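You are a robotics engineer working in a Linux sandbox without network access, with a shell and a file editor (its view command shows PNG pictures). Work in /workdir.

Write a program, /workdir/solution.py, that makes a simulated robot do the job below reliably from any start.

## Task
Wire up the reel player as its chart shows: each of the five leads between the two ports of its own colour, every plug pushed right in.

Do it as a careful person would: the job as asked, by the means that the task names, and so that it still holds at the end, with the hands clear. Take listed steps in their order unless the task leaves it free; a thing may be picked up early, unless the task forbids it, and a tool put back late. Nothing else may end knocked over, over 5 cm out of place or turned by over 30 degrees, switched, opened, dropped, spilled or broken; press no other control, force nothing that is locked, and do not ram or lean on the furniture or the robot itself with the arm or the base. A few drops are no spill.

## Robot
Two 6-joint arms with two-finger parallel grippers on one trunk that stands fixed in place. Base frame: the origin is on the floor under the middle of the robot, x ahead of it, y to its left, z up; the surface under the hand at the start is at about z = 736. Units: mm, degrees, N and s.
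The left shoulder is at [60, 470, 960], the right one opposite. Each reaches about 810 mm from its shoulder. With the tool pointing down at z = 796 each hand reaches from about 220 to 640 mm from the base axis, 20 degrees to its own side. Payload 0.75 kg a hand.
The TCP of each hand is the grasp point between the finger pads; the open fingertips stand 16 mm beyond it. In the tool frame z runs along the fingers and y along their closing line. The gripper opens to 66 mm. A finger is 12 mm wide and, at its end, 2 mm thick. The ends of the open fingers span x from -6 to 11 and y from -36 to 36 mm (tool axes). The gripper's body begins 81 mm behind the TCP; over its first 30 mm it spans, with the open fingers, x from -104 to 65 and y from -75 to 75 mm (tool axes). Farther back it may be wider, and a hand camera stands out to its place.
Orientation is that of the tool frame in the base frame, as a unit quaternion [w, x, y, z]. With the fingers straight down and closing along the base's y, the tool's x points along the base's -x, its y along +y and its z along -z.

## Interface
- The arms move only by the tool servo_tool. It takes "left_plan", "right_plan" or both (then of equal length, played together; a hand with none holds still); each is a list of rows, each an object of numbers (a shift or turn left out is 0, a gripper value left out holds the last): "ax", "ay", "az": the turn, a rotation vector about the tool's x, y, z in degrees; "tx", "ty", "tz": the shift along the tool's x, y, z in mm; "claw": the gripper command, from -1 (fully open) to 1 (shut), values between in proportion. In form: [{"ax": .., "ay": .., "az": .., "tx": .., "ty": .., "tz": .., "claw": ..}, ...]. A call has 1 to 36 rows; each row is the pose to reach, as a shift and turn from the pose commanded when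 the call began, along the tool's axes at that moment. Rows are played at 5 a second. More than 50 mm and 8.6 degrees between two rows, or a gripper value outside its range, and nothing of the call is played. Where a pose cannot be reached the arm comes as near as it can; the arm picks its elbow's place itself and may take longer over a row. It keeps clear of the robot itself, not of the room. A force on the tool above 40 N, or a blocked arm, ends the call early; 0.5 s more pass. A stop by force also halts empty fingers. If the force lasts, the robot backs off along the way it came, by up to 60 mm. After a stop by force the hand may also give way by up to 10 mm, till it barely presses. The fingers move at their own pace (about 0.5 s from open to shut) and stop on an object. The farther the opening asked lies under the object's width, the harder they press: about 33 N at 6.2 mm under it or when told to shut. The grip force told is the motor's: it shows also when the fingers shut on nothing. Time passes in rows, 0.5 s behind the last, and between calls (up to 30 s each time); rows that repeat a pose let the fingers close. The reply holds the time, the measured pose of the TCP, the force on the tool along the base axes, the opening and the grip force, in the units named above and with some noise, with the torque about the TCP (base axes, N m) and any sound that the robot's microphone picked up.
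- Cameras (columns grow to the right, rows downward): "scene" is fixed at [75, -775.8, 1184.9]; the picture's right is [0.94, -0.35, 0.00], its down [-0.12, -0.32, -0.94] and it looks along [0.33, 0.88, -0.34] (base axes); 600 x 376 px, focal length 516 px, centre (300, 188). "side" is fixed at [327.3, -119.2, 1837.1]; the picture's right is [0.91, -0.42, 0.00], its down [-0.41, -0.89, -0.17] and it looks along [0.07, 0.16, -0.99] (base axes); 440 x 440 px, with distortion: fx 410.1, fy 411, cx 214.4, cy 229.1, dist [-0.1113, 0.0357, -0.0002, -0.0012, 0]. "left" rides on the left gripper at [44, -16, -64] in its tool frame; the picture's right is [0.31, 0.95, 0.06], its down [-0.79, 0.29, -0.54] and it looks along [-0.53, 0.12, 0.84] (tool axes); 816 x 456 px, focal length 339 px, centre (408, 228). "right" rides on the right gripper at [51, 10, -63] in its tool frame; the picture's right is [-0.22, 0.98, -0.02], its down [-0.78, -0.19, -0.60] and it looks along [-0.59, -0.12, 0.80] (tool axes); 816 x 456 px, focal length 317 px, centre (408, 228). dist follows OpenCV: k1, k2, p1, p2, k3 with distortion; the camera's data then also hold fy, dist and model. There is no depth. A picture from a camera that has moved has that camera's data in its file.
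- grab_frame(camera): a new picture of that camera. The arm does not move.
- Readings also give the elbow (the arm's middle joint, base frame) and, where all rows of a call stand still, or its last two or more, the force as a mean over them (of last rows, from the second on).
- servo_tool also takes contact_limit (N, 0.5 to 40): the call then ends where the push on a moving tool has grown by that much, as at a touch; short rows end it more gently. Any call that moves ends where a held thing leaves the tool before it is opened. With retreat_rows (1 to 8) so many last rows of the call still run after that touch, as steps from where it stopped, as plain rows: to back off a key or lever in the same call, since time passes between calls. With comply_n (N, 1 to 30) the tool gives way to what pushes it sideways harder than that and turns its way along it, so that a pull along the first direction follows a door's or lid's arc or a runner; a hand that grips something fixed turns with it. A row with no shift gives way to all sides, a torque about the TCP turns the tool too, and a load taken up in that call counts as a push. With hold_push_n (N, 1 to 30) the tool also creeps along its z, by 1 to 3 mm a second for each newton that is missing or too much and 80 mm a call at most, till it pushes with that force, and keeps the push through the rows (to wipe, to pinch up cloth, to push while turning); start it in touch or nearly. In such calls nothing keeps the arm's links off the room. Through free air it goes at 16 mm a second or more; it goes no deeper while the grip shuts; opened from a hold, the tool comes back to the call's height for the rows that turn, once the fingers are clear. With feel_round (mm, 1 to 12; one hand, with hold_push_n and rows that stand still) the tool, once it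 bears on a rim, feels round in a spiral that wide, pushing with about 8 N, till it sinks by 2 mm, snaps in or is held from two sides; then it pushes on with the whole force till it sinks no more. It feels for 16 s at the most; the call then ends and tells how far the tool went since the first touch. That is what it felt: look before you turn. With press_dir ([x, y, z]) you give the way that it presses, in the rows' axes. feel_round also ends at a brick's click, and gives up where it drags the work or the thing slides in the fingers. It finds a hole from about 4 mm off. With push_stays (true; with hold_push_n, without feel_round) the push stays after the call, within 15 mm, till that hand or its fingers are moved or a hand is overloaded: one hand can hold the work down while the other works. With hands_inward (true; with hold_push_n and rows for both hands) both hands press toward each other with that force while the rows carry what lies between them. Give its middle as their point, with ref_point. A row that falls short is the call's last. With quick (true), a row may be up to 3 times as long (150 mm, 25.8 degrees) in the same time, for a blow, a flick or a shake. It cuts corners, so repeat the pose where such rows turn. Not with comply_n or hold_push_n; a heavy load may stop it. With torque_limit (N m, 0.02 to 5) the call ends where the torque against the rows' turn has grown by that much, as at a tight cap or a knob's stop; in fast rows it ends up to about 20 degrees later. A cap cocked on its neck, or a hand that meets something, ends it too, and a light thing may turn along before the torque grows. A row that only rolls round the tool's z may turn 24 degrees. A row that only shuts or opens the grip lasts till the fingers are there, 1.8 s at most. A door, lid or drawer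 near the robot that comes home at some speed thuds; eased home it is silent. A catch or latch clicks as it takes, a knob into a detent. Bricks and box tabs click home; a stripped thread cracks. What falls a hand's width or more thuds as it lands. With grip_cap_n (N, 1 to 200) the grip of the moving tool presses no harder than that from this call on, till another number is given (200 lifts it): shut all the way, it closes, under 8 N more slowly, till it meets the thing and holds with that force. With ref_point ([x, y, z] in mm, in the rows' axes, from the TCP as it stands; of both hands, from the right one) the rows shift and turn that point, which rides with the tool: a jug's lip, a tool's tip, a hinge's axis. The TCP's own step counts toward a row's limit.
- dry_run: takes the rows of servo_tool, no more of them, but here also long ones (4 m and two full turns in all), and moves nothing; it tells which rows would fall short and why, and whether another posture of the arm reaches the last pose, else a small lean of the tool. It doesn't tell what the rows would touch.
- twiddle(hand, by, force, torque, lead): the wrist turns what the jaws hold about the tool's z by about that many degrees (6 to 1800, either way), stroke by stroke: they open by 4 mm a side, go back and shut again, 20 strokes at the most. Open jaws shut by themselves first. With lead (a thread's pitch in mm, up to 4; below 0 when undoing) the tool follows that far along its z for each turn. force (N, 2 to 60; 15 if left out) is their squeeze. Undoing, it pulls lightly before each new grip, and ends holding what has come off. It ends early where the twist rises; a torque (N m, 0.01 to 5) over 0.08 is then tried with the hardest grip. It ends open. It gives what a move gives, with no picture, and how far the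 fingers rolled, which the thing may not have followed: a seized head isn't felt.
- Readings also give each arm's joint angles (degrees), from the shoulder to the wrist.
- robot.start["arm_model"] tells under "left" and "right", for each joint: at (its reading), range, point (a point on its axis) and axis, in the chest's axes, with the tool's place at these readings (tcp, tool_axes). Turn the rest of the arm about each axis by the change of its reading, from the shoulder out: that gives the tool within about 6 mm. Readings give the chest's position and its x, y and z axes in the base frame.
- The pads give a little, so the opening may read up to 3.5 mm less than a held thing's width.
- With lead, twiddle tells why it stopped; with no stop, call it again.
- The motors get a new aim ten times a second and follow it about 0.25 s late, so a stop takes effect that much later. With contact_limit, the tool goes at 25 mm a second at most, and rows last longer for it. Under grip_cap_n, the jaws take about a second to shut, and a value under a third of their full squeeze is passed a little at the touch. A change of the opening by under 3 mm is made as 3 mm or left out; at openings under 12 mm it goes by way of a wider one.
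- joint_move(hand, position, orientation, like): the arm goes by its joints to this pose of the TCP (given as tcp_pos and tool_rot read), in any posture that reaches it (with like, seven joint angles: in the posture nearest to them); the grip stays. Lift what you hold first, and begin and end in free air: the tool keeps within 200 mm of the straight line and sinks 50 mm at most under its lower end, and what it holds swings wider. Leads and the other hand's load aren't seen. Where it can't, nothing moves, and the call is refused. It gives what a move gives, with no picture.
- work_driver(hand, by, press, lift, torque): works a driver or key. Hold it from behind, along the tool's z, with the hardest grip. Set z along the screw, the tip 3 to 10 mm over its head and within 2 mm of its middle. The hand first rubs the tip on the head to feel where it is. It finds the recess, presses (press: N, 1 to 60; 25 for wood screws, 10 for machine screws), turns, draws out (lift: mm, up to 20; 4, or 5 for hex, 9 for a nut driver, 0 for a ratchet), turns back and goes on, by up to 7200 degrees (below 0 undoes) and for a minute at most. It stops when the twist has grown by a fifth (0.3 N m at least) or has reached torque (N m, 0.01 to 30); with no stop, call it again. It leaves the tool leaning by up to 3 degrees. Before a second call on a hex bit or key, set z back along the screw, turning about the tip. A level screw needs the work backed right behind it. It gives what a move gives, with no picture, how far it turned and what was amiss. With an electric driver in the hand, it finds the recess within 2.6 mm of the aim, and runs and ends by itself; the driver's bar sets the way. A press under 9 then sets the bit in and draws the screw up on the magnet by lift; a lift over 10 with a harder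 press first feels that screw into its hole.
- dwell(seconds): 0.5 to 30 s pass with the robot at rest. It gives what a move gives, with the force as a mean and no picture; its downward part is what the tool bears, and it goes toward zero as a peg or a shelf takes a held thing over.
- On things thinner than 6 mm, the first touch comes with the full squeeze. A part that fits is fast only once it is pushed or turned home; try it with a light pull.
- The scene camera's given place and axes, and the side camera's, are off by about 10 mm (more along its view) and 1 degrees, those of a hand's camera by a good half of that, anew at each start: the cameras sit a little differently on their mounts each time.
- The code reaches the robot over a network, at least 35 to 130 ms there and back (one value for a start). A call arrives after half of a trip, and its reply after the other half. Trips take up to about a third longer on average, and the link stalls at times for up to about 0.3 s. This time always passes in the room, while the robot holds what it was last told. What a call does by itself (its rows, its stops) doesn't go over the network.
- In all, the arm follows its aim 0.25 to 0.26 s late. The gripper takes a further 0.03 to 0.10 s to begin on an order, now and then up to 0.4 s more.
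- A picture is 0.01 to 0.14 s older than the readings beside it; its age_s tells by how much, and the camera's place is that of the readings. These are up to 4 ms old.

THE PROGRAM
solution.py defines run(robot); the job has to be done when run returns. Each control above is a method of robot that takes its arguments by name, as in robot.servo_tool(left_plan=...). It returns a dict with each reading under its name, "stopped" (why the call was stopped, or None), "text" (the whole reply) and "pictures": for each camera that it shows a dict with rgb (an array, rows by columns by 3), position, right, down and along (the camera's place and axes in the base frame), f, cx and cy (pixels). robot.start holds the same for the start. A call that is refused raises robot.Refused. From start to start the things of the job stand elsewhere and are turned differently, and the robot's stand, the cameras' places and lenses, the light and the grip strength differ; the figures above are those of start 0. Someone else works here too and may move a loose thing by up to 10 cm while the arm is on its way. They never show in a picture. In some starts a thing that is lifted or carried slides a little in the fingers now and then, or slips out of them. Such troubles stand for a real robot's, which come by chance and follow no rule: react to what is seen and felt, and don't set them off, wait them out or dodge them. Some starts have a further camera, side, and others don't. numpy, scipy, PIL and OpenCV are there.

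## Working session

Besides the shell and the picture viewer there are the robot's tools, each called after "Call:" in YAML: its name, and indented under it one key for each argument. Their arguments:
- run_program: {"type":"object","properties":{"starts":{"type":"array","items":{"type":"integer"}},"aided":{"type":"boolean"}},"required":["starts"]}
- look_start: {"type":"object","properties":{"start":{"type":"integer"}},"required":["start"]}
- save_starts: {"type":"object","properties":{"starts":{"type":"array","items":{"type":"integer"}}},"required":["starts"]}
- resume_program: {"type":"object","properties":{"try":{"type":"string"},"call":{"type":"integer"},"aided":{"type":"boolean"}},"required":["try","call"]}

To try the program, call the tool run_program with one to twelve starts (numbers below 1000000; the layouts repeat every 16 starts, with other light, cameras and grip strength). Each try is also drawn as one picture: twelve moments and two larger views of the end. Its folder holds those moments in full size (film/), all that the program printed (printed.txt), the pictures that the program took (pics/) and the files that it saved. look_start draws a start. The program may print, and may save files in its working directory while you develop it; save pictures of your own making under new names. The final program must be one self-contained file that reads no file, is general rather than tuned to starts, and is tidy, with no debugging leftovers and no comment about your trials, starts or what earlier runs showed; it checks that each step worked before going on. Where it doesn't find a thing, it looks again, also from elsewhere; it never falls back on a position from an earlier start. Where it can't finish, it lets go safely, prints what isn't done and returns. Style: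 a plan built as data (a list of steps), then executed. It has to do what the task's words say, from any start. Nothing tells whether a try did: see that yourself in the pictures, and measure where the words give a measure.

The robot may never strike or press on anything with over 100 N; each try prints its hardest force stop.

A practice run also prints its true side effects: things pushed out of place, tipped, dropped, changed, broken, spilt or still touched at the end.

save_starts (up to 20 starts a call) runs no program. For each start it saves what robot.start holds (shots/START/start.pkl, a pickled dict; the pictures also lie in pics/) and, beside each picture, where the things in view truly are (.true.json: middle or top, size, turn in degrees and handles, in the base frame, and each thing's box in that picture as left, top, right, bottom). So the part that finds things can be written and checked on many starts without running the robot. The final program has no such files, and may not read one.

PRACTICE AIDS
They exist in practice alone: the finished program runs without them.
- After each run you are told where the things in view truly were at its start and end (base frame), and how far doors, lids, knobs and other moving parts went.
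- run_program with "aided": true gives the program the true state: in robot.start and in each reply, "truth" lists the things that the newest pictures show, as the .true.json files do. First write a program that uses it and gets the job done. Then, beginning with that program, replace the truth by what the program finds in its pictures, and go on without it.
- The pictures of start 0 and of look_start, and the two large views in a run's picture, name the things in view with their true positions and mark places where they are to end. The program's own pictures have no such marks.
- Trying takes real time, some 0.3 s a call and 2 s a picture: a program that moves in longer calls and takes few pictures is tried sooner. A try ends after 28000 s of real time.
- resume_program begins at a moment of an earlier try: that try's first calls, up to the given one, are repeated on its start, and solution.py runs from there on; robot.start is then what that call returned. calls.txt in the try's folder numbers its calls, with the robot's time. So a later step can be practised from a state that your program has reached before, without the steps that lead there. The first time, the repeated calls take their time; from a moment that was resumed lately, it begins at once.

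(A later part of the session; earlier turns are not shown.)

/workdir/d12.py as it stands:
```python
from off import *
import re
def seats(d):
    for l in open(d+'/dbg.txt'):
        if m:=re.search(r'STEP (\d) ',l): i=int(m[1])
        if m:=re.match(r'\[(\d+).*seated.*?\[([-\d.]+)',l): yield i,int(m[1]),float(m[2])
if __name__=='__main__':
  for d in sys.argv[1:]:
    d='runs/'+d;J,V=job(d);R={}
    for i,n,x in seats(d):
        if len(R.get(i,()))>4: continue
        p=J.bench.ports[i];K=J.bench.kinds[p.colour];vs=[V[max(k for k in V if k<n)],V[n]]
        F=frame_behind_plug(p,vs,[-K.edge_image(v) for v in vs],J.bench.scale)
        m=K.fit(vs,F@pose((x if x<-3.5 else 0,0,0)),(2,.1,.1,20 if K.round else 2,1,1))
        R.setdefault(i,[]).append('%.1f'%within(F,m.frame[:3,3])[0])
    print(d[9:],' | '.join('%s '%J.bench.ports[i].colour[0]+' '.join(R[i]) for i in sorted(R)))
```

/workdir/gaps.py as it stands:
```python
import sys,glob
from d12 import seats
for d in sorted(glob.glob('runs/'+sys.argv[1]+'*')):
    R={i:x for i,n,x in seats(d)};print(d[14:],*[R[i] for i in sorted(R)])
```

Call:
run_program:
  starts: [121,112,122,116,120,113,114,123,125,117,115,127]

```text
start 121: the program ran to its end; ended at 3748 s after 2442 calls; force stops 19, the hardest at 40 N; side effects: none; picture: runs/030_start121/film.png
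truly, at the start (base frame, mm): red sound lead middle [319.0, -190.0, 744.0]; red sound plug middle [396.0, -89.0, 745.0], turned -54.0 degrees; red sound plug middle [440.0, -149.0, 745.0], turned -58.0 degrees; blue usb lead middle [276.0, -35.0, 744.0]; blue usb plug middle [381.0, 32.0, 745.0], turned -74.0 degrees; blue usb plug middle [400.0, -38.0, 745.0], turned -74.0 degrees; white sound lead middle [332.0, 21.0, 743.0]; white sound plug middle [443.0, 83.0, 745.0], turned -77.0 degrees; white sound plug middle [459.0, 13.0, 745.0], turned -77.0 degrees; green power lead middle [312.0, -219.0, 744.0]; green power plug middle [438.0, -229.0, 747.0], turned -108.0 degrees; green power plug middle [411.0, -292.0, 746.0], turned -110.0 degrees; yellow video lead middle [300.0, 215.0, 743.0]; yellow video plug middle [385.0, 306.0, 746.0], turned -60.0 degrees; yellow video plug middle [422.0, 244.0, 746.0], turned -60.0 degrees; tiny paintbrush middle [306.0, -450.0, 784.0], turned 93.0 degrees
truly, at the end (base frame, mm): red sound lead middle [423.0, -204.0, 763.0]; red sound plug middle [501.0, -64.0, 782.0], turned -86.0 degrees; red sound plug middle [515.0, -320.0, 781.0], turned -88.0 degrees; blue usb lead middle [397.0, -80.0, 760.0]; blue usb plug middle [494.0, 29.0, 781.0], turned -86.0 degrees; blue usb plug middle [502.0, -139.0, 781.0], turned -92.0 degrees; white sound lead middle [378.0, 234.0, 760.0]; white sound plug middle [482.0, 349.0, 781.0], turned -87.0 degrees; white sound plug middle [492.0, 122.0, 781.0], turned -86.0 degrees; green power lead middle [427.0, -144.0, 769.0]; green power plug middle [507.0, -227.0, 781.0], turned -89.0 degrees; green power plug middle [496.0, -18.0, 781.0], turned -67.0 degrees; yellow video lead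 middle [374.0, 149.0, 759.0]; yellow video plug middle [485.0, 227.0, 781.0], turned -87.0 degrees; yellow video plug middle [492.0, 76.0, 782.0], turned -86.0 degrees; tiny paintbrush middle [306.0, -450.0, 784.0], turned 93.0 degrees

start 112: the program ran to its end; ended at 1656 s after 1282 calls; force stops 2, the hardest at 40 N; side effects: none; picture: runs/030_start112/film.png
truly, at the start (base frame, mm): red sound lead middle [265.0, -67.0, 738.0]; red sound plug middle [391.0, -62.0, 741.0], turned -105.0 degrees; red sound plug middle [372.0, -132.0, 741.0], turned -105.0 degrees; blue usb lead middle [356.0, 78.0, 738.0]; blue usb plug middle [459.0, 145.0, 740.0], turned -77.0 degrees; blue usb plug middle [480.0, 75.0, 740.0], turned -74.0 degrees; white sound lead middle [261.0, 67.0, 739.0]; white sound plug middle [325.0, 171.0, 741.0], turned -50.0 degrees; white sound plug middle [386.0, 109.0, 741.0], turned -58.0 degrees; green power lead middle [419.0, -249.0, 738.0]; green power plug middle [536.0, -209.0, 742.0], turned -88.0 degrees; green power plug middle [538.0, -281.0, 742.0], turned -88.0 degrees; yellow video lead middle [292.0, 340.0, 738.0]; yellow video plug middle [399.0, 402.0, 741.0], turned -77.0 degrees; yellow video plug middle [415.0, 332.0, 741.0], turned -77.0 degrees; tiny paintbrush middle [360.0, -425.0, 779.0], turned 99.0 degrees
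truly, at the end (base frame, mm): red sound lead middle [438.0, -153.0, 753.0]; red sound plug middle [517.0, -11.0, 774.0], turned -81.0 degrees; red sound plug middle [558.0, -272.0, 774.0], turned -81.0 degrees; blue usb lead middle [414.0, 14.0, 756.0]; blue usb plug middle [501.0, 74.0, 774.0], turned -83.0 degrees; blue usb plug middle [528.0, -94.0, 774.0], turned -82.0 degrees; white sound lead middle [398.0, 220.0, 762.0]; white sound plug middle [452.0, 389.0, 774.0], turned -80.0 degrees; white sound plug middle [490.0, 159.0, 774.0], turned -80.0 degrees; green power lead middle [473.0, -143.0, 767.0]; green power plug middle [508.0, 30.0, 774.0], turned -79.0 degrees; green power plug middle [542.0, -182.0, 774.0], turned -78.0 degrees; yellow video lead middle [369.0, 184.0, 754.0]; yellow video plug middle [470.0, 268.0, 774.0], turned -81.0 degrees; yellow video plug middle [494.0, 116.0, 773.0], turned -81.0 degrees; tiny paintbrush middle [360.0, -425.0, 779.0], turned 99.0 degrees

start 122: the program ran to its end; ended at 2376 s after 1734 calls; force stops 2, the hardest at 40 N; side effects: none; picture: runs/030_start122/film.png
truly, at the start (base frame, mm): red sound lead middle [328.0, -190.0, 739.0]; red sound plug middle [453.0, -180.0, 742.0], turned -102.0 degrees; red sound plug middle [438.0, -251.0, 742.0], turned -102.0 degrees; blue usb lead middle [287.0, -20.0, 739.0]; blue usb plug middle [410.0, -29.0, 741.0], turned -111.0 degrees; blue usb plug middle [384.0, -96.0, 741.0], turned -111.0 degrees; white sound lead middle [391.0, 140.0, 739.0]; white sound plug middle [518.0, 164.0, 742.0], turned -102.0 degrees; white sound plug middle [503.0, 94.0, 742.0], turned -102.0 degrees; green power lead middle [307.0,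 -360.0, 739.0]; green power plug middle [420.0, -308.0, 742.0], turned -82.0 degrees; green power plug middle [429.0, -380.0, 742.0], turned -82.0 degrees; yellow video lead middle [299.0, 223.0, 739.0]; yellow video plug middle [413.0, 271.0, 742.0], turned -84.0 degrees; yellow video plug middle [420.0, 200.0, 742.0], turned -84.0 degrees; hourglass middle [471.0, 476.0, 803.0], turned -94.0 degrees
truly, at the end (base frame, mm): red sound lead middle [404.0, -243.0, 755.0]; red sound plug middle [514.0, -116.0, 775.0], turned -94.0 degrees; red sound plug middle [494.0, -378.0, 775.0], turned -94.0 degrees; blue usb lead middle [399.0, -104.0, 755.0]; blue usb plug middle [517.0, -29.0, 775.0], turned -94.0 degrees; blue usb plug middle [505.0, -197.0, 775.0], turned -95.0 degrees; white sound lead middle [440.0, 173.0, 765.0]; white sound plug middle [526.0, 58.0, 776.0], turned -94.0 degrees; white sound plug middle [542.0, 290.0, 775.0], turned -93.0 degrees; green power lead middle [428.0, -198.0, 777.0]; green power plug middle [514.0, -73.0, 776.0], turned -92.0 degrees; green power plug middle [499.0, -286.0, 775.0], turned -94.0 degrees; yellow video lead middle [415.0, 104.0, 753.0]; yellow video plug middle [531.0, 168.0, 774.0], turned -95.0 degrees; yellow video plug middle [520.0, 15.0, 775.0], turned -95.0 degrees; tiny paintbrush middle [267.0, -482.0, 778.0], turned 86.0 degrees

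start 116: the program ran to its end; ended at 1542 s after 1218 calls; force stops 7, the hardest at 40 N; side effects: none; picture: runs/030_start116/film.png
truly, at the start (base frame, mm): red sound lead middle [322.0, -62.0, 750.0]; red sound plug middle [446.0, -32.0, 752.0], turned -89.0 degrees; red sound plug middle [440.0, -104.0, 752.0], turned -95.0 degrees; blue usb lead middle [360.0, -19.0, 749.0]; blue usb plug middle [406.0, 90.0, 752.0], turned -45.0 degrees; blue usb plug middle [472.0, 48.0, 752.0], turned -42.0 degrees; white sound lead middle [275.0, 182.0, 749.0]; white sound plug middle [365.0, 270.0, 752.0], turned -63.0 degrees; white sound plug middle [398.0, 206.0, 752.0], turned -63.0 degrees; green power lead middle [487.0, -294.0, 749.0]; green power plug middle [583.0, -216.0, 753.0], turned -68.0 degrees; green power plug middle [610.0, -282.0, 753.0], turned -68.0 degrees; yellow video lead middle [348.0, 247.0, 750.0]; yellow video plug middle [415.0, 351.0, 752.0], turned -50.0 degrees; yellow video plug middle [461.0, 296.0, 752.0], turned -50.0 degrees; tiny paintbrush middle [416.0, -383.0, 789.0], turned 103.0 degrees
truly, at the end (base frame, mm): red sound lead middle [474.0, -109.0, 764.0]; red sound plug middle [544.0, 37.0, 786.0], turned -78.0 degrees; red sound plug middle [602.0, -218.0, 786.0], turned -78.0 degrees; blue usb lead middle [432.0, 14.0, 766.0]; blue usb plug middle [523.0, 123.0, 786.0], turned -76.0 degrees; blue usb plug middle [561.0, -43.0, 786.0], turned -77.0 degrees; white sound lead middle [375.0, 299.0, 766.0]; white sound plug middle [455.0, 435.0, 787.0], turned -77.0 degrees; white sound plug middle [506.0, 210.0, 786.0], turned -78.0 degrees; green power lead middle [484.0, -32.0,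 773.0]; green power plug middle [533.0, 80.0, 787.0], turned -77.0 degrees; green power plug middle [580.0, -129.0, 786.0], turned -77.0 degrees; yellow video lead middle [385.0, 217.0, 766.0]; yellow video plug middle [480.0, 315.0, 786.0], turned -77.0 degrees; yellow video plug middle [513.0, 166.0, 786.0], turned -77.0 degrees; tiny paintbrush middle [416.0, -383.0, 789.0], turned 103.0 degrees

start 120: the program ran to its end; ended at 1441 s after 1170 calls; force stops 5, the hardest at 40 N; side effects: none; picture: runs/030_start120/film.png
truly, at the start (base frame, mm): red sound lead middle [292.0, -149.0, 742.0]; red sound plug middle [418.0, -158.0, 744.0], turned -112.0 degrees; red sound plug middle [388.0, -233.0, 744.0], turned -113.0 degrees; blue usb lead middle [319.0, -85.0, 742.0]; blue usb plug middle [406.0, 3.0, 744.0], turned -61.0 degrees; blue usb plug middle [440.0, -61.0, 744.0], turned -64.0 degrees; white sound lead middle [376.0, 221.0, 741.0]; white sound plug middle [500.0, 243.0, 744.0], turned -96.0 degrees; white sound plug middle [492.0, 172.0, 744.0], turned -96.0 degrees; green power lead middle [357.0, -324.0, 742.0]; green power plug middle [479.0, -346.0, 745.0], turned -117.0 degrees; green power plug middle [446.0, -410.0, 745.0], turned -117.0 degrees; yellow video lead middle [285.0, 336.0, 742.0]; yellow video plug middle [402.0, 295.0, 745.0], turned -127.0 degrees; yellow video plug middle [359.0, 237.0, 745.0], turned -126.0 degrees; tiny paintbrush middle [275.0, -480.0, 784.0], turned 87.0 degrees
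truly, at the end (base frame, mm): red sound lead middle [402.0, -230.0, 759.0]; red sound plug middle [510.0, -110.0, 778.0], turned -92.0 degrees; red sound plug middle [497.0, -370.0, 779.0], turned -93.0 degrees; blue usb lead middle [395.0, -100.0, 757.0]; blue usb plug middle [511.0, -20.0, 778.0], turned -93.0 degrees; blue usb plug middle [504.0, -190.0, 778.0], turned -93.0 degrees; white sound lead middle [416.0, 189.0, 758.0]; white sound plug middle [529.0, 299.0, 779.0], turned -93.0 degrees; white sound plug middle [518.0, 69.0, 778.0], turned -93.0 degrees; green power lead middle [400.0, -186.0, 759.0]; green power plug middle [510.0, -65.0, 778.0], turned -92.0 degrees; green power plug middle [500.0, -278.0, 778.0], turned -93.0 degrees; yellow video lead middle [403.0, 107.0, 759.0]; yellow video plug middle [521.0, 176.0, 779.0], turned -92.0 degrees; yellow video plug middle [514.0, 24.0, 778.0], turned -93.0 degrees; hourglass middle [455.0, 483.0, 804.0], turned -93.0 degrees

start 113: the program ran to its end; ended at 1384 s after 1081 calls; force stops 3, the hardest at 40 N; side effects: none; picture: runs/030_start113/film.png
truly, at the start (base frame, mm): red sound lead middle [301.0, -83.0, 741.0]; red sound plug middle [427.0, -84.0, 744.0], turned -101.0 degrees; red sound plug middle [409.0, -149.0, 744.0], turned -103.0 degrees; blue usb lead middle [316.0, -53.0, 742.0]; blue usb plug middle [401.0, 37.0, 743.0], turned -61.0 degrees; blue usb plug middle [437.0, -25.0, 743.0], turned -60.0 degrees; white sound lead middle [265.0, 198.0, 741.0]; white sound plug middle [385.0, 237.0, 744.0], turned -89.0 degrees; white sound plug middle [387.0, 165.0, 744.0], turned -89.0 degrees; green power lead middle [358.0, -361.0,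 741.0]; green power plug middle [439.0, -270.0, 744.0], turned -54.0 degrees; green power plug middle [481.0, -328.0, 744.0], turned -54.0 degrees; yellow video lead middle [324.0, 333.0, 741.0]; yellow video plug middle [444.0, 364.0, 744.0], turned -92.0 degrees; yellow video plug middle [442.0, 292.0, 744.0], turned -92.0 degrees; hourglass middle [364.0, 540.0, 801.0], turned -83.0 degrees
truly, at the end (base frame, mm): red sound lead middle [453.0, -173.0, 768.0]; red sound plug middle [548.0, -293.0, 778.0], turned -84.0 degrees; red sound plug middle [517.0, -37.0, 779.0], turned -83.0 degrees; blue usb lead middle [419.0, -80.0, 762.0]; blue usb plug middle [503.0, 53.0, 778.0], turned -82.0 degrees; blue usb plug middle [524.0, -115.0, 779.0], turned -83.0 degrees; white sound lead middle [373.0, 244.0, 758.0]; white sound plug middle [467.0, 371.0, 779.0], turned -83.0 degrees; white sound plug middle [494.0, 144.0, 779.0], turned -83.0 degrees; green power lead middle [413.0, -105.0, 758.0]; green power plug middle [509.0, 9.0, 779.0], turned -84.0 degrees; green power plug middle [535.0, -202.0, 779.0], turned -84.0 degrees; yellow video lead middle [374.0, 161.0, 758.0]; yellow video plug middle [479.0, 249.0, 778.0], turned -83.0 degrees; yellow video plug middle [497.0, 98.0, 778.0], turned -83.0 degrees; tiny paintbrush middle [348.0, -439.0, 780.0], turned 97.0 degrees

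start 114: the program ran to its end; ended at 1301 s after 1009 calls; force stops 2, the hardest at 40 N; side effects: none; picture: runs/030_start114/film.png
truly, at the start (base frame, mm): red sound lead middle [269.0, -132.0, 751.0]; red sound plug middle [390.0, -168.0, 753.0], turned -122.0 degrees; red sound plug middle [354.0, -231.0, 753.0], turned -123.0 degrees; blue usb lead middle [310.0, -103.0, 750.0]; blue usb plug middle [415.0, -37.0, 752.0], turned -76.0 degrees; blue usb plug middle [436.0, -107.0, 752.0], turned -75.0 degrees; white sound lead middle [272.0, 51.0, 750.0]; white sound plug middle [385.0, 109.0, 753.0], turned -80.0 degrees; white sound plug middle [398.0, 38.0, 753.0], turned -80.0 degrees; green power lead middle [270.0, -340.0, 750.0]; green power plug middle [392.0, -309.0, 754.0], turned -93.0 degrees; green power plug middle [388.0, -381.0, 754.0], turned -93.0 degrees; yellow video lead middle [401.0, 250.0, 750.0]; yellow video plug middle [526.0, 256.0, 753.0], turned -104.0 degrees; yellow video plug middle [508.0, 186.0, 753.0], turned -104.0 degrees
truly, at the end (base frame, mm): red sound lead middle [382.0, -286.0, 781.0]; red sound plug middle [443.0, -424.0, 789.0], turned -98.0 degrees; red sound plug middle [478.0, -171.0, 789.0], turned -97.0 degrees; blue usb lead middle [365.0, -144.0, 767.0]; blue usb plug middle [489.0, -77.0, 789.0], turned -98.0 degrees; blue usb plug middle [465.0, -245.0, 789.0], turned -98.0 degrees; white sound lead middle [411.0, 140.0, 768.0]; white sound plug middle [537.0, 240.0, 789.0], turned -98.0 degrees; white sound plug middle [504.0, 16.0, 789.0], turned -98.0 degrees; green power lead middle [359.0, -212.0, 768.0]; green power plug middle [482.0, -123.0, 789.0],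 turned -97.0 degrees; green power plug middle [454.0, -332.0, 789.0], turned -99.0 degrees; yellow video lead middle [400.0, 83.0, 768.0]; yellow video plug middle [516.0, 119.0, 789.0], turned -98.0 degrees; yellow video plug middle [495.0, -30.0, 789.0], turned -98.0 degrees; hourglass middle [483.0, 429.0, 818.0], turned -98.0 degrees

start 123: the program ran to its end; ended at 1281 s after 1002 calls; force stops 2, the hardest at 40 N; side effects: none; picture: runs/030_start123/film.png
truly, at the start (base frame, mm): red sound lead middle [297.0, -198.0, 740.0]; red sound plug middle [388.0, -103.0, 741.0], turned -58.0 degrees; red sound plug middle [416.0, -167.0, 741.0], turned -59.0 degrees; blue usb lead middle [328.0, 30.0, 738.0]; blue usb plug middle [453.0, 28.0, 741.0], turned -108.0 degrees; blue usb plug middle [430.0, -40.0, 741.0], turned -108.0 degrees; white sound lead middle [266.0, 99.0, 740.0]; white sound plug middle [392.0, 91.0, 741.0], turned -110.0 degrees; white sound plug middle [368.0, 23.0, 741.0], turned -111.0 degrees; green power lead middle [299.0, -272.0, 739.0]; green power plug middle [405.0, -222.0, 743.0], turned -83.0 degrees; green power plug middle [429.0, -284.0, 742.0], turned -82.0 degrees; yellow video lead middle [324.0, 286.0, 739.0]; yellow video plug middle [448.0, 283.0, 742.0], turned -109.0 degrees; yellow video plug middle [425.0, 214.0, 742.0], turned -109.0 degrees; tiny paintbrush middle [323.0, -440.0, 776.0], turned 95.0 degrees
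truly, at the end (base frame, mm): red sound lead middle [414.0, -169.0, 758.0]; red sound plug middle [504.0, -44.0, 777.0], turned -85.0 degrees; red sound plug middle [527.0, -301.0, 777.0], turned -85.0 degrees; blue usb lead middle [389.0, -44.0, 755.0]; blue usb plug middle [494.0, 47.0, 776.0], turned -85.0 degrees; blue usb plug middle [509.0, -122.0, 776.0], turned -85.0 degrees; white sound lead middle [372.0, 233.0, 756.0]; white sound plug middle [468.0, 366.0, 777.0], turned -84.0 degrees; white sound plug middle [488.0, 139.0, 777.0], turned -85.0 degrees; green power lead middle [405.0, -133.0, 757.0]; green power plug middle [498.0, 2.0, 777.0], turned -84.0 degrees; green power plug middle [517.0, -210.0, 777.0], turned -85.0 degrees; yellow video lead middle [373.0, 185.0, 755.0]; yellow video plug middle [476.0, 244.0, 776.0], turned -85.0 degrees; yellow video plug middle [490.0, 93.0, 777.0], turned -86.0 degrees; tiny paintbrush middle [323.0, -440.0, 776.0], turned 95.0 degrees

start 125: the program ran to its end; ended at 1216 s after 974 calls; force stops 0; side effects: none; picture: runs/030_start125/film.png
truly, at the start (base frame, mm): red sound lead middle [335.0, -132.0, 741.0]; red sound plug middle [455.0, -89.0, 742.0], turned -87.0 degrees; red sound plug middle [458.0, -161.0, 742.0], turned -87.0 degrees; blue usb lead middle [327.0, -74.0, 740.0]; blue usb plug middle [450.0, -55.0, 742.0], turned -98.0 degrees; blue usb plug middle [440.0, -126.0, 742.0], turned -98.0 degrees; white sound lead middle [351.0, 60.0, 740.0]; white sound plug middle [425.0, 163.0, 742.0], turned -52.0 degrees; white sound plug middle [469.0, 106.0, 742.0], turned -52.0 degrees; green power lead middle [368.0, -289.0, 740.0]; green power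 plug middle [492.0, -289.0, 743.0], turned -107.0 degrees; green power plug middle [471.0, -358.0, 743.0], turned -107.0 degrees; yellow video lead middle [336.0, 342.0, 740.0]; yellow video plug middle [460.0, 344.0, 743.0], turned -106.0 degrees; yellow video plug middle [440.0, 274.0, 743.0], turned -106.0 degrees; tiny paintbrush middle [327.0, -442.0, 778.0], turned 93.0 degrees
truly, at the end (base frame, mm): red sound lead middle [428.0, -186.0, 759.0]; red sound plug middle [525.0, -53.0, 777.0], turned -87.0 degrees; red sound plug middle [537.0, -312.0, 778.0], turned -88.0 degrees; blue usb lead middle [409.0, -51.0, 756.0]; blue usb plug middle [518.0, 38.0, 777.0], turned -87.0 degrees; blue usb plug middle [526.0, -132.0, 777.0], turned -87.0 degrees; white sound lead middle [402.0, 236.0, 758.0]; white sound plug middle [505.0, 357.0, 778.0], turned -87.0 degrees; white sound plug middle [516.0, 129.0, 777.0], turned -88.0 degrees; green power lead middle [417.0, -119.0, 757.0]; green power plug middle [521.0, -8.0, 777.0], turned -87.0 degrees; green power plug middle [531.0, -220.0, 777.0], turned -88.0 degrees; yellow video lead middle [398.0, 156.0, 756.0]; yellow video plug middle [509.0, 234.0, 777.0], turned -87.0 degrees; yellow video plug middle [516.0, 83.0, 777.0], turned -88.0 degrees; tiny paintbrush middle [327.0, -442.0, 778.0], turned 93.0 degrees

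start 117: the program ran to its end; ended at 1515 s after 1136 calls; force stops 4, the hardest at 40 N; side effects: none; picture: runs/030_start117/film.png
truly, at the start (base frame, mm): red sound lead middle [367.0, -41.0, 740.0]; red sound plug middle [492.0, -44.0, 743.0], turned -108.0 degrees; red sound plug middle [469.0, -113.0, 743.0], turned -108.0 degrees; blue usb lead middle [349.0, 68.0, 741.0]; blue usb plug middle [472.0, 79.0, 743.0], turned -101.0 degrees; blue usb plug middle [456.0, 8.0, 743.0], turned -101.0 degrees; white sound lead middle [313.0, 118.0, 741.0]; white sound plug middle [414.0, 190.0, 743.0], turned -72.0 degrees; white sound plug middle [439.0, 121.0, 743.0], turned -72.0 degrees; green power lead middle [320.0, -198.0, 741.0]; green power plug middle [437.0, -237.0, 744.0], turned -125.0 degrees; green power plug middle [395.0, -296.0, 744.0], turned -125.0 degrees; yellow video lead middle [310.0, 247.0, 741.0]; yellow video plug middle [391.0, 339.0, 744.0], turned -59.0 degrees; yellow video plug middle [429.0, 278.0, 744.0], turned -59.0 degrees; tiny paintbrush middle [267.0, -399.0, 779.0], turned 87.0 degrees
truly, at the end (base frame, mm): red sound lead middle [401.0, -140.0, 759.0]; red sound plug middle [505.0, -26.0, 776.0], turned -93.0 degrees; red sound plug middle [492.0, -289.0, 776.0], turned -94.0 degrees; blue usb lead middle [426.0, 34.0, 761.0]; blue usb plug middle [506.0, 60.0, 776.0], turned -94.0 degrees; blue usb plug middle [498.0, -110.0, 776.0], turned -94.0 degrees; white sound lead middle [419.0, 243.0, 757.0]; white sound plug middle [523.0, 379.0, 776.0], turned -92.0 degrees; white sound plug middle [513.0, 146.0, 776.0], turned -92.0 degrees; green power lead middle [394.0, -101.0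, 758.0]; green power plug middle [505.0, 16.0, 776.0], turned -91.0 degrees; green power plug middle [494.0, -198.0, 777.0], turned -93.0 degrees; yellow video lead middle [399.0, 184.0, 756.0]; yellow video plug middle [515.0, 257.0, 776.0], turned -93.0 degrees; yellow video plug middle [508.0, 103.0, 776.0], turned -93.0 degrees; tiny paintbrush middle [267.0, -399.0, 779.0], turned 87.0 degrees

start 115: the program ran to its end; ended at 1308 s after 1043 calls; force stops 2, the hardest at 40 N; side effects: none; picture: runs/030_start115/film.png
truly, at the start (base frame, mm): red sound lead middle [280.0, -132.0, 744.0]; red sound plug middle [405.0, -129.0, 746.0], turned -106.0 degrees; red sound plug middle [386.0, -199.0, 746.0], turned -106.0 degrees; blue usb lead middle [305.0, 43.0, 746.0]; blue usb plug middle [418.0, -1.0, 746.0], turned -128.0 degrees; blue usb plug middle [375.0, -59.0, 746.0], turned -128.0 degrees; white sound lead middle [312.0, 122.0, 745.0]; white sound plug middle [438.0, 132.0, 746.0], turned -102.0 degrees; white sound plug middle [419.0, 63.0, 746.0], turned -103.0 degrees; green power lead middle [336.0, -392.0, 744.0]; green power plug middle [456.0, -365.0, 747.0], turned -94.0 degrees; green power plug middle [450.0, -437.0, 747.0], turned -94.0 degrees; yellow video lead middle [274.0, 176.0, 744.0]; yellow video plug middle [376.0, 246.0, 747.0], turned -73.0 degrees; yellow video plug middle [396.0, 176.0, 747.0], turned -72.0 degrees; hourglass middle [453.0, 457.0, 805.0], turned -94.0 degrees
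truly, at the end (base frame, mm): red sound lead middle [388.0, -255.0, 761.0]; red sound plug middle [498.0, -133.0, 779.0], turned -94.0 degrees; red sound plug middle [478.0, -397.0, 779.0], turned -94.0 degrees; blue usb lead middle [385.0, -125.0, 759.0]; blue usb plug middle [502.0, -48.0, 779.0], turned -94.0 degrees; blue usb plug middle [490.0, -218.0, 779.0], turned -94.0 degrees; white sound lead middle [413.0, 161.0, 760.0]; white sound plug middle [526.0, 271.0, 779.0], turned -94.0 degrees; white sound plug middle [511.0, 36.0, 779.0], turned -94.0 degrees; green power lead middle [384.0, -195.0, 761.0]; green power plug middle [499.0, -90.0, 779.0], turned -93.0 degrees; green power plug middle [484.0, -305.0, 779.0], turned -95.0 degrees; yellow video lead middle [398.0, 81.0, 759.0]; yellow video plug middle [516.0, 148.0, 779.0], turned -94.0 degrees; yellow video plug middle [505.0, -6.0, 779.0], turned -94.0 degrees; hourglass middle [453.0, 457.0, 805.0], turned -94.0 degrees

start 127: the program ran to its end; ended at 1331 s after 1029 calls; force stops 1, the hardest at 40 N; side effects: none; picture: runs/030_start127/film.png
truly, at the start (base frame, mm): red sound lead middle [367.0, -154.0, 738.0]; red sound plug middle [493.0, -158.0, 740.0], turned -108.0 degrees; red sound plug middle [469.0, -226.0, 740.0], turned -109.0 degrees; blue usb lead middle [376.0, -79.0, 738.0]; blue usb plug middle [458.0, 14.0, 739.0], turned -57.0 degrees; blue usb plug middle [494.0, -47.0, 739.0], turned -60.0 degrees; white sound lead middle [306.0, 153.0, 739.0]; white sound plug middle [431.0, 141.0, 740.0], turned -107.0 degrees; white sound plug middle [402.0, 73.0, 740.0], turned -115.0 degrees; green power lead middle [266.0, -226.0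, 737.0]; green power plug middle [384.0, -257.0, 740.0], turned -122.0 degrees; green power plug middle [346.0, -318.0, 740.0], turned -122.0 degrees; yellow video lead middle [325.0, 207.0, 737.0]; yellow video plug middle [414.0, 284.0, 740.0], turned -71.0 degrees; yellow video plug middle [452.0, 219.0, 740.0], turned -68.0 degrees; hourglass middle [409.0, 520.0, 799.0], turned -87.0 degrees
truly, at the end (base frame, mm): red sound lead middle [430.0, -195.0, 753.0]; red sound plug middle [524.0, -59.0, 772.0], turned -87.0 degrees; red sound plug middle [535.0, -324.0, 772.0], turned -88.0 degrees; blue usb lead middle [411.0, -66.0, 752.0]; blue usb plug middle [518.0, 25.0, 772.0], turned -87.0 degrees; blue usb plug middle [526.0, -145.0, 772.0], turned -87.0 degrees; white sound lead middle [415.0, 209.0, 765.0]; white sound plug middle [504.0, 345.0, 772.0], turned 93.0 degrees; white sound plug middle [516.0, 109.0, 772.0], turned 93.0 degrees; green power lead middle [418.0, -130.0, 754.0]; green power plug middle [520.0, -17.0, 772.0], turned -87.0 degrees; green power plug middle [530.0, -233.0, 772.0], turned -87.0 degrees; yellow video lead middle [407.0, 170.0, 755.0]; yellow video plug middle [508.0, 222.0, 772.0], turned -87.0 degrees; yellow video plug middle [516.0, 67.0, 772.0], turned -89.0 degrees; tiny paintbrush middle [320.0, -455.0, 779.0], turned 93.0 degrees
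```

```bash
cd /workdir && ./sm 030; python3 gaps.py 030
```

```text
== 030_start112 [1280 1650s]
[965] !the lead is caught [1028] !the lead is caught 
== 030_start113 [1079 1378s]

== 030_start114 [1007 1297s]
[298] RELAY left 20 -13 20 [-64.0 161.7] 
== 030_start115 [1041 1303s]
[175] RELAY left 30 -13 14 [-104.0 40.8] 
== 030_start116 [1216 1537s]

== 030_start117 [1134 1510s]
[691] RELAY left 30 -13 22 [-84.0 -94.2] [813] RELAY drag right 20 [-17.1 -85.6] [-84.5 -135.3 3.0 29 
== 030_start120 [1168 1437s]
[227] RELAY left 0 -13 27 [-144.0 161.3] [1012] !another lead came up with the plug 
== 030_start121 [2440 3743s]
[753] RELAY drag left 20 [-112.8 92.0] [-84.1 111.1 15.6 30. [804] RELAY drag left 20 [-103.9 111.1] [-76.1 90.2 43.5 48. [1044] RELAY drag right 20 [-6.9 -51.0] [-92.2 -84.1 22.9 82 [1077] RELAY drag right 20 [-8.9 -69.9] [-95.4 -84.9 20.3 83 [1111] RELAY drag right 20 [-8.3 -95.7] [-97.4 -86.3 19.4 87 [1128] !the plug can't be brought within reach [1145] RELAY drag right -10 [-10.1 -94.0] [-95.2 -71.2 23.5  [1179] RELAY drag right -10 [-6.1 -90.1] [-87.3 -67.8 20.6 - [1213] RELAY drag right -10 [-7.5 -85.7] [-100.0 -92.6 23.0  [1229] !the plug can't be brought within reach [1246] RELAY drag right -10 [-12.8 -82.3] [-96.2 -68.6 14.3  [1285] RELAY drag right -10 [-9.9 -68.0] [-90.7 -68.8 19.8 - [1324] RELAY drag right -10 [-9.6 -67.9] [-101.2 -98.9 20.8  [1344] !the plug can't be brought within reach [1412] !the plug has come out [1524] RELAY drag right 20 [-24.7 -47.5] [-72.7 -46.1 3.9 -0 [1559] RELAY drag right -10 [-28.2 -45.5] [-111.8 -72.9 18.3 [1593] RELAY drag right -10 [-30.5 -37.0] [-110.4 -109.8 20. [1609] !the plug can't be brought within reach [1626] RELAY drag right 5 [-27.1 -47.6] [-112.5 -78.4 19.8 5 [1662] RELAY drag right 5 [-24.2 -48.7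] [-101.4 -76.2 17.2 4 [1696] RELAY drag right -10 [-28.7 -41.3] [-114.3 -108.9 20. [1714] !the plug can't be brought within reach [1749] !something keeps the fingers from the plug [1898] RELAY drag right 5 [-24.2 -54.2] [-103.4 -75.0 16.7 4 [1932] RELAY drag right 5 [-27.4 -48.4] [-103.3 -79.3 20.5 4 [1966] RELAY drag right -10 [-28.8 -48.1] [-114.4 -111.1 19. [1982] !the plug can't be brought within reach [1999] RELAY drag right 20 [-28.5 -56.6] [-69.4 -59.9 3.9 5. [2050] !something keeps the fingers from the plug [2069] RELAY drag right -10 [-32.8 -64.2] [-106.5 -68.3 14.3 [2121] !something keeps the fingers from the plug [2224] RELAY drag right -10 [-24.6 -70.3] [-114.0 -109.3 19. [2255] RELAY drag right 20 [-33.1 -90.1] [-70.7 -83.8 3.9 -9 [2260] !something keeps the fingers from the plug [2279] RELAY drag right 5 [-29.3 -88.4] [-110.1 -79.5 18.9 4 [2311] RELAY drag right -10 [-30.1 -89.7] [-112.6 -116.8 17. [2344] RELAY drag right 20 [-29.9 -99.7] [-68.5 -86.8 3.9 -1 [2361] !the plug can't be brought within reach 
== 030_start122 [1732 2372s]
[518] !neither the plug nor its cable can be reached [590] !neither the plug nor its cable can be reached [665] !neither the plug nor its cable can be reached [930] RELAY drag right 5 [12.6 -93.2] [-48.4 -129.7 3.1 24.9 [1200] !neither the plug nor its cable can be reached [1218] !neither the plug nor its cable can be reached [1233] RELAY drag left 20 [-18.0 224.5] [-45.5 242.8 10.2 -4 [1322] !neither the plug nor its cable can be reached [1401] !neither the plug nor its cable can be reached [1419] !neither the plug nor its cable can be reached [1440] !neither the plug nor its cable can be reached [1522] RELAY drag left 20 [-18.2 222.7] [-48.0 253.9 3.1 -50 [1584] !another lead came up with the plug 
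== 030_start123 [1000 1276s]

== 030_start125 [972 1212s]

== 030_start127 [1027 1327s]
[616] RELAY right 30 -13 30 [-64.0 -169.2] 
112 -0.1 -0.2 -0.5 -0.8 -0.5 -0.3 -0.3 -0.2 -0.5 -0.0
113 0.1 -0.1 -0.3 -0.4 -0.4 0.1 0.1 -0.3 0.1 -0.1
114 -0.5 -0.2 -0.4 -0.3 -0.3 -0.2 0.1 -0.2 0.0 -0.3
115 0.0 -0.3 -0.4 -0.6 -0.4 0.1 0.0 -0.4 0.4 0.4
116 0.1 -0.2 -0.5 -0.4 -0.8 0.1 -1.3 -0.3 0.5 0.1
117 -0.3 -0.5 -0.4 -0.2 -0.7 -0.4 -0.1 -0.6 0.3 -0.2
120 0.2 -0.1 -0.3 -0.6 -0.6 -0.2 -0.3 -0.5 -0.1 0.3
121 -0.4 -0.3 -0.6 -0.3 -0.5 -0.2 0.1 -0.8 0.2 -0.1
122 -0.4 -0.5 -0.2 -0.7 -0.3 -0.1 -0.2 -0.4 -0.3 -0.2
123 -0.4 -0.4 -0.3 -0.5 -0.6 -0.1 0.1 -0.4 0.1 0.5
125 -0.1 -0.4 -0.5 -0.5 -0.8 -0.2 -0.0 -0.4 -0.1 0.1
127 -0.3 -0.5 -0.5 -0.8 -0.7 -0.2 -0.0 -0.2 -0.1 -0.1
```

View /workdir/runs/030_start121/film.png

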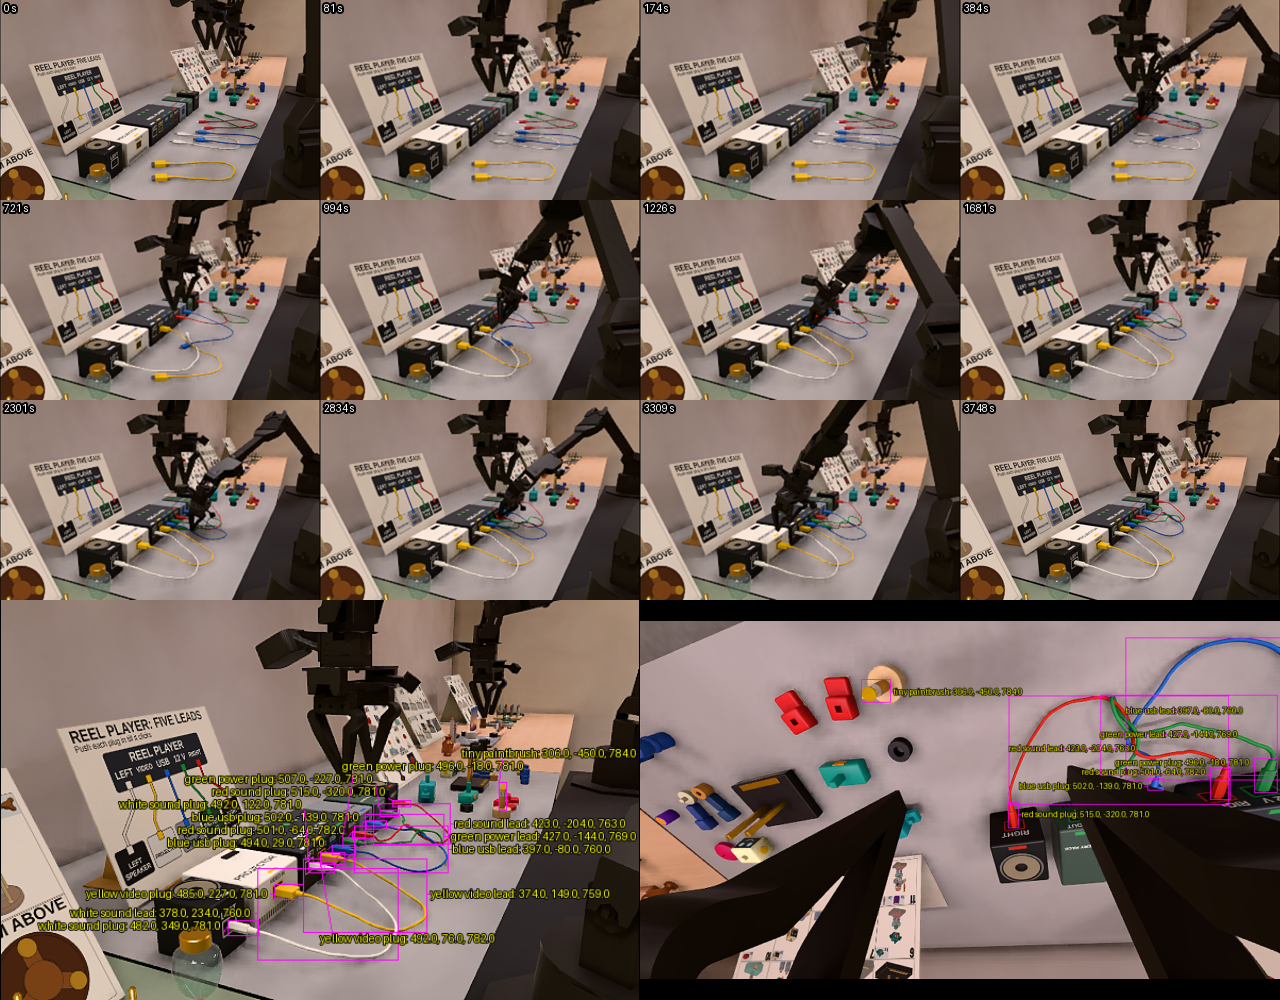

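```bash
cd /workdir && ./lq 030_start121 0 1150 | cut -c1-220 | head -150; tail -5 runs/030_start121/printed.txt | cut -c1-300
```

```text
[0] STEP steady the left ar
[1] STEP steady the right a
[2] STEP  find the left fing
[15] STEP  find the right fin
[28] STEP find the ports
[108] misfit [0.2 0.1 0.1 0.1 0.1 0.2 0.1 0.1 0.3 0.2] 1.1726278806761539
[108] cal [9, 6, 9, 8, 8, 9, 8, 9, 9, 10] 1.0550330494167455 [509.6 34.1 780.1 3.0 -0.0 0.0]
[134] white (-51 85 10 | 0.92 1.00) (-39 14 10 | 0.91 1.00)
[134] yellow (-65 251 28 | 0.97 1.00) (-98 315 28 | 0.97 1.00) (-209 -483 98 | 0.63 0.68)
[134] blue (-97 -35 12 | 0.97 1.00) (-112 35 11 | 0.96 1.00)
[134] green (-101 -298 -23 | 0.93 1.00) (-70 -235 -21 | 0.91 1.00)
[134] red (-109 -81 33 | 0.97 1.00) (-68 -143 29 | 0.96 1.00)
[134] STEP 7 plug the blue lead
[137]  spot (-113 39 14 | 0.93 1.00) (-97 -33 12 | 0.91 1.00)
[140]  second 0.91 0.84 0.85 [-98.0 -32.7 3.4 13.0 -5.2 0.6]
[158]  lies [-98.5 -32.9 5.0 12.7 -1.1 -0.2]
[158]  grip right 35 -13 0 20 -2
[168]  shut 16.3 -0.7 [-1.0 0.0 -1.8 0.0 -0.9 0.0]
[173]  held [0.0 0.0 -1.1 0.4 -0.7 -0.3] 0.91 0.91 
[179]  held [-0.9 0.3 -0.9 0.6 -0.8 -0.2] 0.90 0.91 
[182]  held [-1.0 0.4 -0.7 0.7 -0.6 -0.4] 0.90 0.90 
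[197]  PRESS blue right 35 push 27.0 [0.4 -0.0 -0.5] True
[207] STEP 6 plug the red lead 
[211]  spot (-109 -81 33 | 0.97 1.00) (-68 -143 29 | 0.90 0.84)
[214]  second 0.97 0.95 0.96 [-109.0 -80.8 4.5 32.2 -5.5 7.8]
[232]  lies [-108.2 -80.3 4.3 32.8 -0.6 2.2]
[232]  grip right 20 -13 18 16 -13
[242]  shut 10.6 -1.8 [-0.6 0.0 -0.9 0.0 0.2 -0.6]
[247]  held [0.7 -0.0 -0.9 0.2 0.3 1.8] 0.90 0.91 
[253]  held [0.6 -0.1 -0.7 0.3 1.1 -1.3] 0.84 0.84 
[256]  held [0.8 -0.1 -0.7 0.3 1.5 -0.7] 0.85 0.85 
[270]  PRESS red right 20 push 20.0 [-2.8 -0.3 -0.2] False
[279]  PRESS red right 20 push 22.0 [1.3 -0.3 -0.5] True
[289] STEP 9 plug the red lead 
[293]  spot (-68 -142 35 | 0.88 0.85)
[296]  second 0.88 0.86 0.88 [-67.9 -142.3 4.6 35.1 -4.4 6.3]
[314]  lies [-67.5 -142.0 4.4 35.7 -1.6 1.5]
[314]  grip right 15 -13 0 18 -2
[325]  shut 11.0 -1.4 [-0.5 0.0 -0.3 -0.0 -0.5 -0.3]
[330]  held [-0.1 -0.1 -0.7 0.0 0.6 0.2] 0.93 0.94 
[337]  held [-0.1 -0.1 -0.6 0.1 1.0 -1.4] 0.79 0.79 
[340]  held [-0.1 -0.1 -0.5 0.1 1.3 -1.0] 0.86 0.86 
[353]  PRESS red right 15 push 20.0 [-6.2 -0.6 1.3] False
[366]  PRESS red right 15 push 28.0 [-0.0 -0.4 2.4] True
[381]  shut 11.0 -1.4 [-0.2 0.0 -1.0 0.0 -1.2 -1.5]
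[389]  PRESS red right 20 push 26 [0.7 -0.3 0.3] False
[399] STEP 0 plug the white lea
[404]  spot (-51 84 10 | 0.94 1.00) (-39 14 10 | 0.90 1.00)
[407]  second 0.94 0.90 0.90 [-51.3 84.4 3.9 9.9 -0.5 0.7]
[425]  lies [-52.2 84.5 5.4 10.0 0.2 0.2]
[425]  grip left 15 -13 0 18 -1
[436]  shut 11.0 -1.4 [-0.1 0.0 0.1 -0.0 -0.4 -0.1]
[441]  held [0.2 0.2 0.0 0.8 -0.1 0.8] 0.57 0.57 
[451]  held [-0.1 0.1 0.2 0.3 -0.0 0.2] 0.55 0.55 
[454]  held [-0.7 0.0 0.6 0.5 -0.5 -0.2] 0.60 0.60 
[468]  PRESS white left 15 push 24.0 [-0.4 0.4 0.9] True
[478] STEP 3 plug the yellow le
[482]  spot (-65 251 27 | 0.95 1.00) (-98 315 28 | 0.80 1.00)
[485]  second 0.95 0.95 0.95 [-65.1 250.7 5.8 27.0 -2.1 -0.2]
[503]  lies [-65.3 251.0 6.0 27.9 -0.3 0.8]
[503]  grip left 35 -13 0 22 -5
[513]  shut 20.5 -0.6 [-1.1 0.0 0.0 0.0 -0.4 0.0]
[518]  held [-0.9 0.0 -0.0 0.2 -0.5 -0.0] 0.90 0.90 
[525]  held [-1.1 0.0 0.0 0.2 -0.4 -0.0] 0.91 0.91 
[528]  held [-1.4 -0.0 0.2 0.3 -0.4 -0.1] 0.90 0.90 
[539]  PRESS yellow left 35 push 16.0 [-0.4 0.5 -0.4] True
[549] STEP 1 plug the yellow le
[553]  spot (-98 316 33 | 0.82 1.00)
[556]  second 0.82 0.76 0.77 [-98.4 316.0 7.3 33.7 1.5 0.5]
[574]  lies [-98.2 316.4 5.6 33.6 -0.2 1.1]
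[574]  grip left 35 -13 0 15 -0
[584]  shut 20.5 -0.6 [-1.4 0.0 -0.4 0.0 -0.5 0.0]
[589]  held [-1.7 0.3 -0.5 1.3 -0.4 0.1] 0.88 0.88 
[596]  held [-1.9 0.3 -0.5 1.3 -0.5 0.0] 0.85 0.85 
[599]  held [-1.9 0.2 -0.4 1.2 -0.2 0.1] 0.91 0.91 
[611]  PRESS yellow left 35 push 22.0 [0.1 0.7 -0.2] True
[621] STEP 2 plug the white lea
[625]  spot (-85 11 -64 | 0.78 1.00)
[628]  second 0.78 0.78 0.79 [-84.9 11.0 3.9 -64.9 1.5 -0.6]
[646]  lies [-84.9 11.2 4.8 -64.6 0.6 -0.2]
[646]  grip left 25 -13 0 16 -5
[657]  shut 11.0 -1.4 [-1.2 0.0 -0.3 0.0 -0.4 0.3]
[662]  held [-0.4 0.2 -0.6 0.6 0.0 -0.4] 0.58 0.58 
[679]  held [-1.0 -0.0 -0.3 0.0 -0.0 -0.5] 0.77 0.77 
[682]  held [-0.9 -0.0 -0.3 -0.1 -0.1 -0.3] 0.66 0.65 
[694]  PRESS white left 25 push 22 [-3.5 0.4 -0.6] False
[705]  STOPPED stopped in row 2 (left hand): the force on the tool passed its limit at 40 N (the readings
[716] STEP 4 plug the blue lead
[720]  spot (-107 96 -147 | 0.85 1.00)
[723]  second 0.85 0.58 0.85 [-112.7 92.6 11.9 -146.4 -16.5 11.7]
[742]  lies [-112.8 92.0 11.7 -146.6 -17.1 8.9]
[753]  RELAY drag left 20 [-112.8 92.0] [-84.1 111.1 15.6 30.6] [-75.0 140.4]
[759]  shut 17.1 0.1 [-0.8 0.0 2.0 -0.0 -0.2 -0.2]
[771]  spot (-106 112 -160 | 0.91 1.00)
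[774]  second 0.91 0.85 0.95 [-103.9 111.5 7.2 -158.9 -27.7 -36.1]
[793]  lies [-103.9 111.1 8.3 -158.9 -27.7 -33.0]
[804]  RELAY drag left 20 [-103.9 111.1] [-76.1 90.2 43.5 48.5] [-75.0 35.5]
[810]  shut 1.1 -15.9 [-0.1 0.0 0.8 0.0 -0.1 -0.1]
[825]  spot (-56 164 79 | 0.59 1.00)
[828]  spot (-56 164 79 | 0.59 1.00)
[831]  spot (-56 164 79 | 0.59 1.00)
[834]  spot (-64 161 121 | 0.73 1.00)
[837]  second 0.73 0.45 0.94 [-59.2 160.2 7.5 62.2 -41.3 158.8]
[855]  lies [-59.6 160.5 7.1 63.5 -40.5 -19.9]
[855]  grip left 35 -13 0 18 -9
[866]  shut 16.3 -0.7 [-0.7 0.0 -0.5 0.0 -0.2 0.0]
[871]  held [-1.3 -0.0 -1.5 0.1 -0.7 0.4] 0.84 0.85 
[880]  held [-1.8 0.1 -1.1 0.5 0.0 -0.3] 0.80 0.81 
[883]  held [-2.2 0.0 -0.9 0.4 -0.1 -0.5] 0.82 0.82 
[896]  STOPPED stopped in row 1 (left hand): the force on the tool passed its limit at 40 N (the readings
[912]  shut 16.3 -0.7 [0.9 0.0 0.2 0.0 1.2 0.0]
[920]  STOPPED stopped in row 1 (left hand): the force on the tool passed its limit at 40 N (the readings
[931] STEP 5 plug the green lea
[936]  spot (-65 -373 -50 | 0.79 1.00) (-91 -310 -8 | 0.81 0.93)
[939]  second 0.81 0.79 0.81 [-91.9 -309.8 6.1 -8.4 -1.1 -14.7]
[957]  lies [-91.6 -310.2 6.1 -8.6 -1.4 -0.3]
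[957]  grip right 25 -13 18 7 -21
[968]  shut 11.8 0.0 [0.1 0.0 -1.2 -0.0 -0.8 2.5]
[973]  held [-0.3 -0.2 -1.1 -0.6 0.6 2.7] 0.68 0.68 
[984]  held [-1.3 -0.1 -0.8 -0.9 -0.3 4.9] 0.85 0.87 
[987]  held [-1.4 -0.1 -0.8 -0.8 -0.6 6.0] 0.91 0.91 
[998]  PRESS green right 25 push 16.0 [0.1 -0.1 -0.4] True
[1008] STEP 8 plug the green lea
[1012]  spot 
[1015]  spot 
[1018]  spot 
[1021]  spot 
[1024]  spot 
[1027]  spot 
[1030]  spot (-7 -51 -29 | 0.87 0.88)
[1034]  second 0.87 0.91 0.93 [-9.0 -50.9 5.5 -24.2 -8.6 -10.1]
[1044]  RELAY drag right 20 [-6.9 -51.0] [-92.2 -84.1 22.9 82.6] [-160.3 -127.4]
[1050]  shut 1.9 -9.9 [-0.1 0.0 -0.2 0.0 -0.1 0.0]
[1063]  spot (-9 -70 -29 | 0.73 0.67)
[1067]  second 0.73 0.82 0.92 [-8.9 -69.9 5.0 -25.9 -12.6 -36.3]
[1077]  RELAY drag right 20 [-8.9 -69.9] [-95.4 -84.9 20.3 83.3] [-161.5 -124.8]
[1083]  shut 1.5 -10.3 [0.0 0.0 0.2 0.0 0.1 -0.2]
[1086]  STOPPED stopped in row 4 (right hand): the force on the tool passed its limit at 40 N (the reading
[1097]  spot (-8 -96 -38 | 0.91 1.00)
[1100]  second 0.91 0.96 0.96 [-8.7 -95.1 4.7 -35.7 -6.4 22.8]
[1111]  RELAY drag right 20 [-8.3 -95.7] [-97.4 -86.3 19.4 87.2] [-164.1 -122.0]
[1117]  shut 1.5 -10.3 [0.8 0.0 2.0 -0.0 0.2 -0.1]
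[1120]  STOPPED stopped in row 4 (right hand): the force on the tool passed its limit at 40 N (the reading
[1128] SETBACK the plug can't be brought within reach
[1128] STEP 8 plug the green lea
[1131]  spot (-10 -94 -37 | 0.87 1.00)
[1134]  second 0.87 0.88 0.91 [-9.6 -93.7 3.5 -34.6 -7.9 -26.1]
[1145]  RELAY drag right -10 [-10.1 -94.0] [-95.2 -71.2 23.5 -157.4] [-160.1 -74.8]
```

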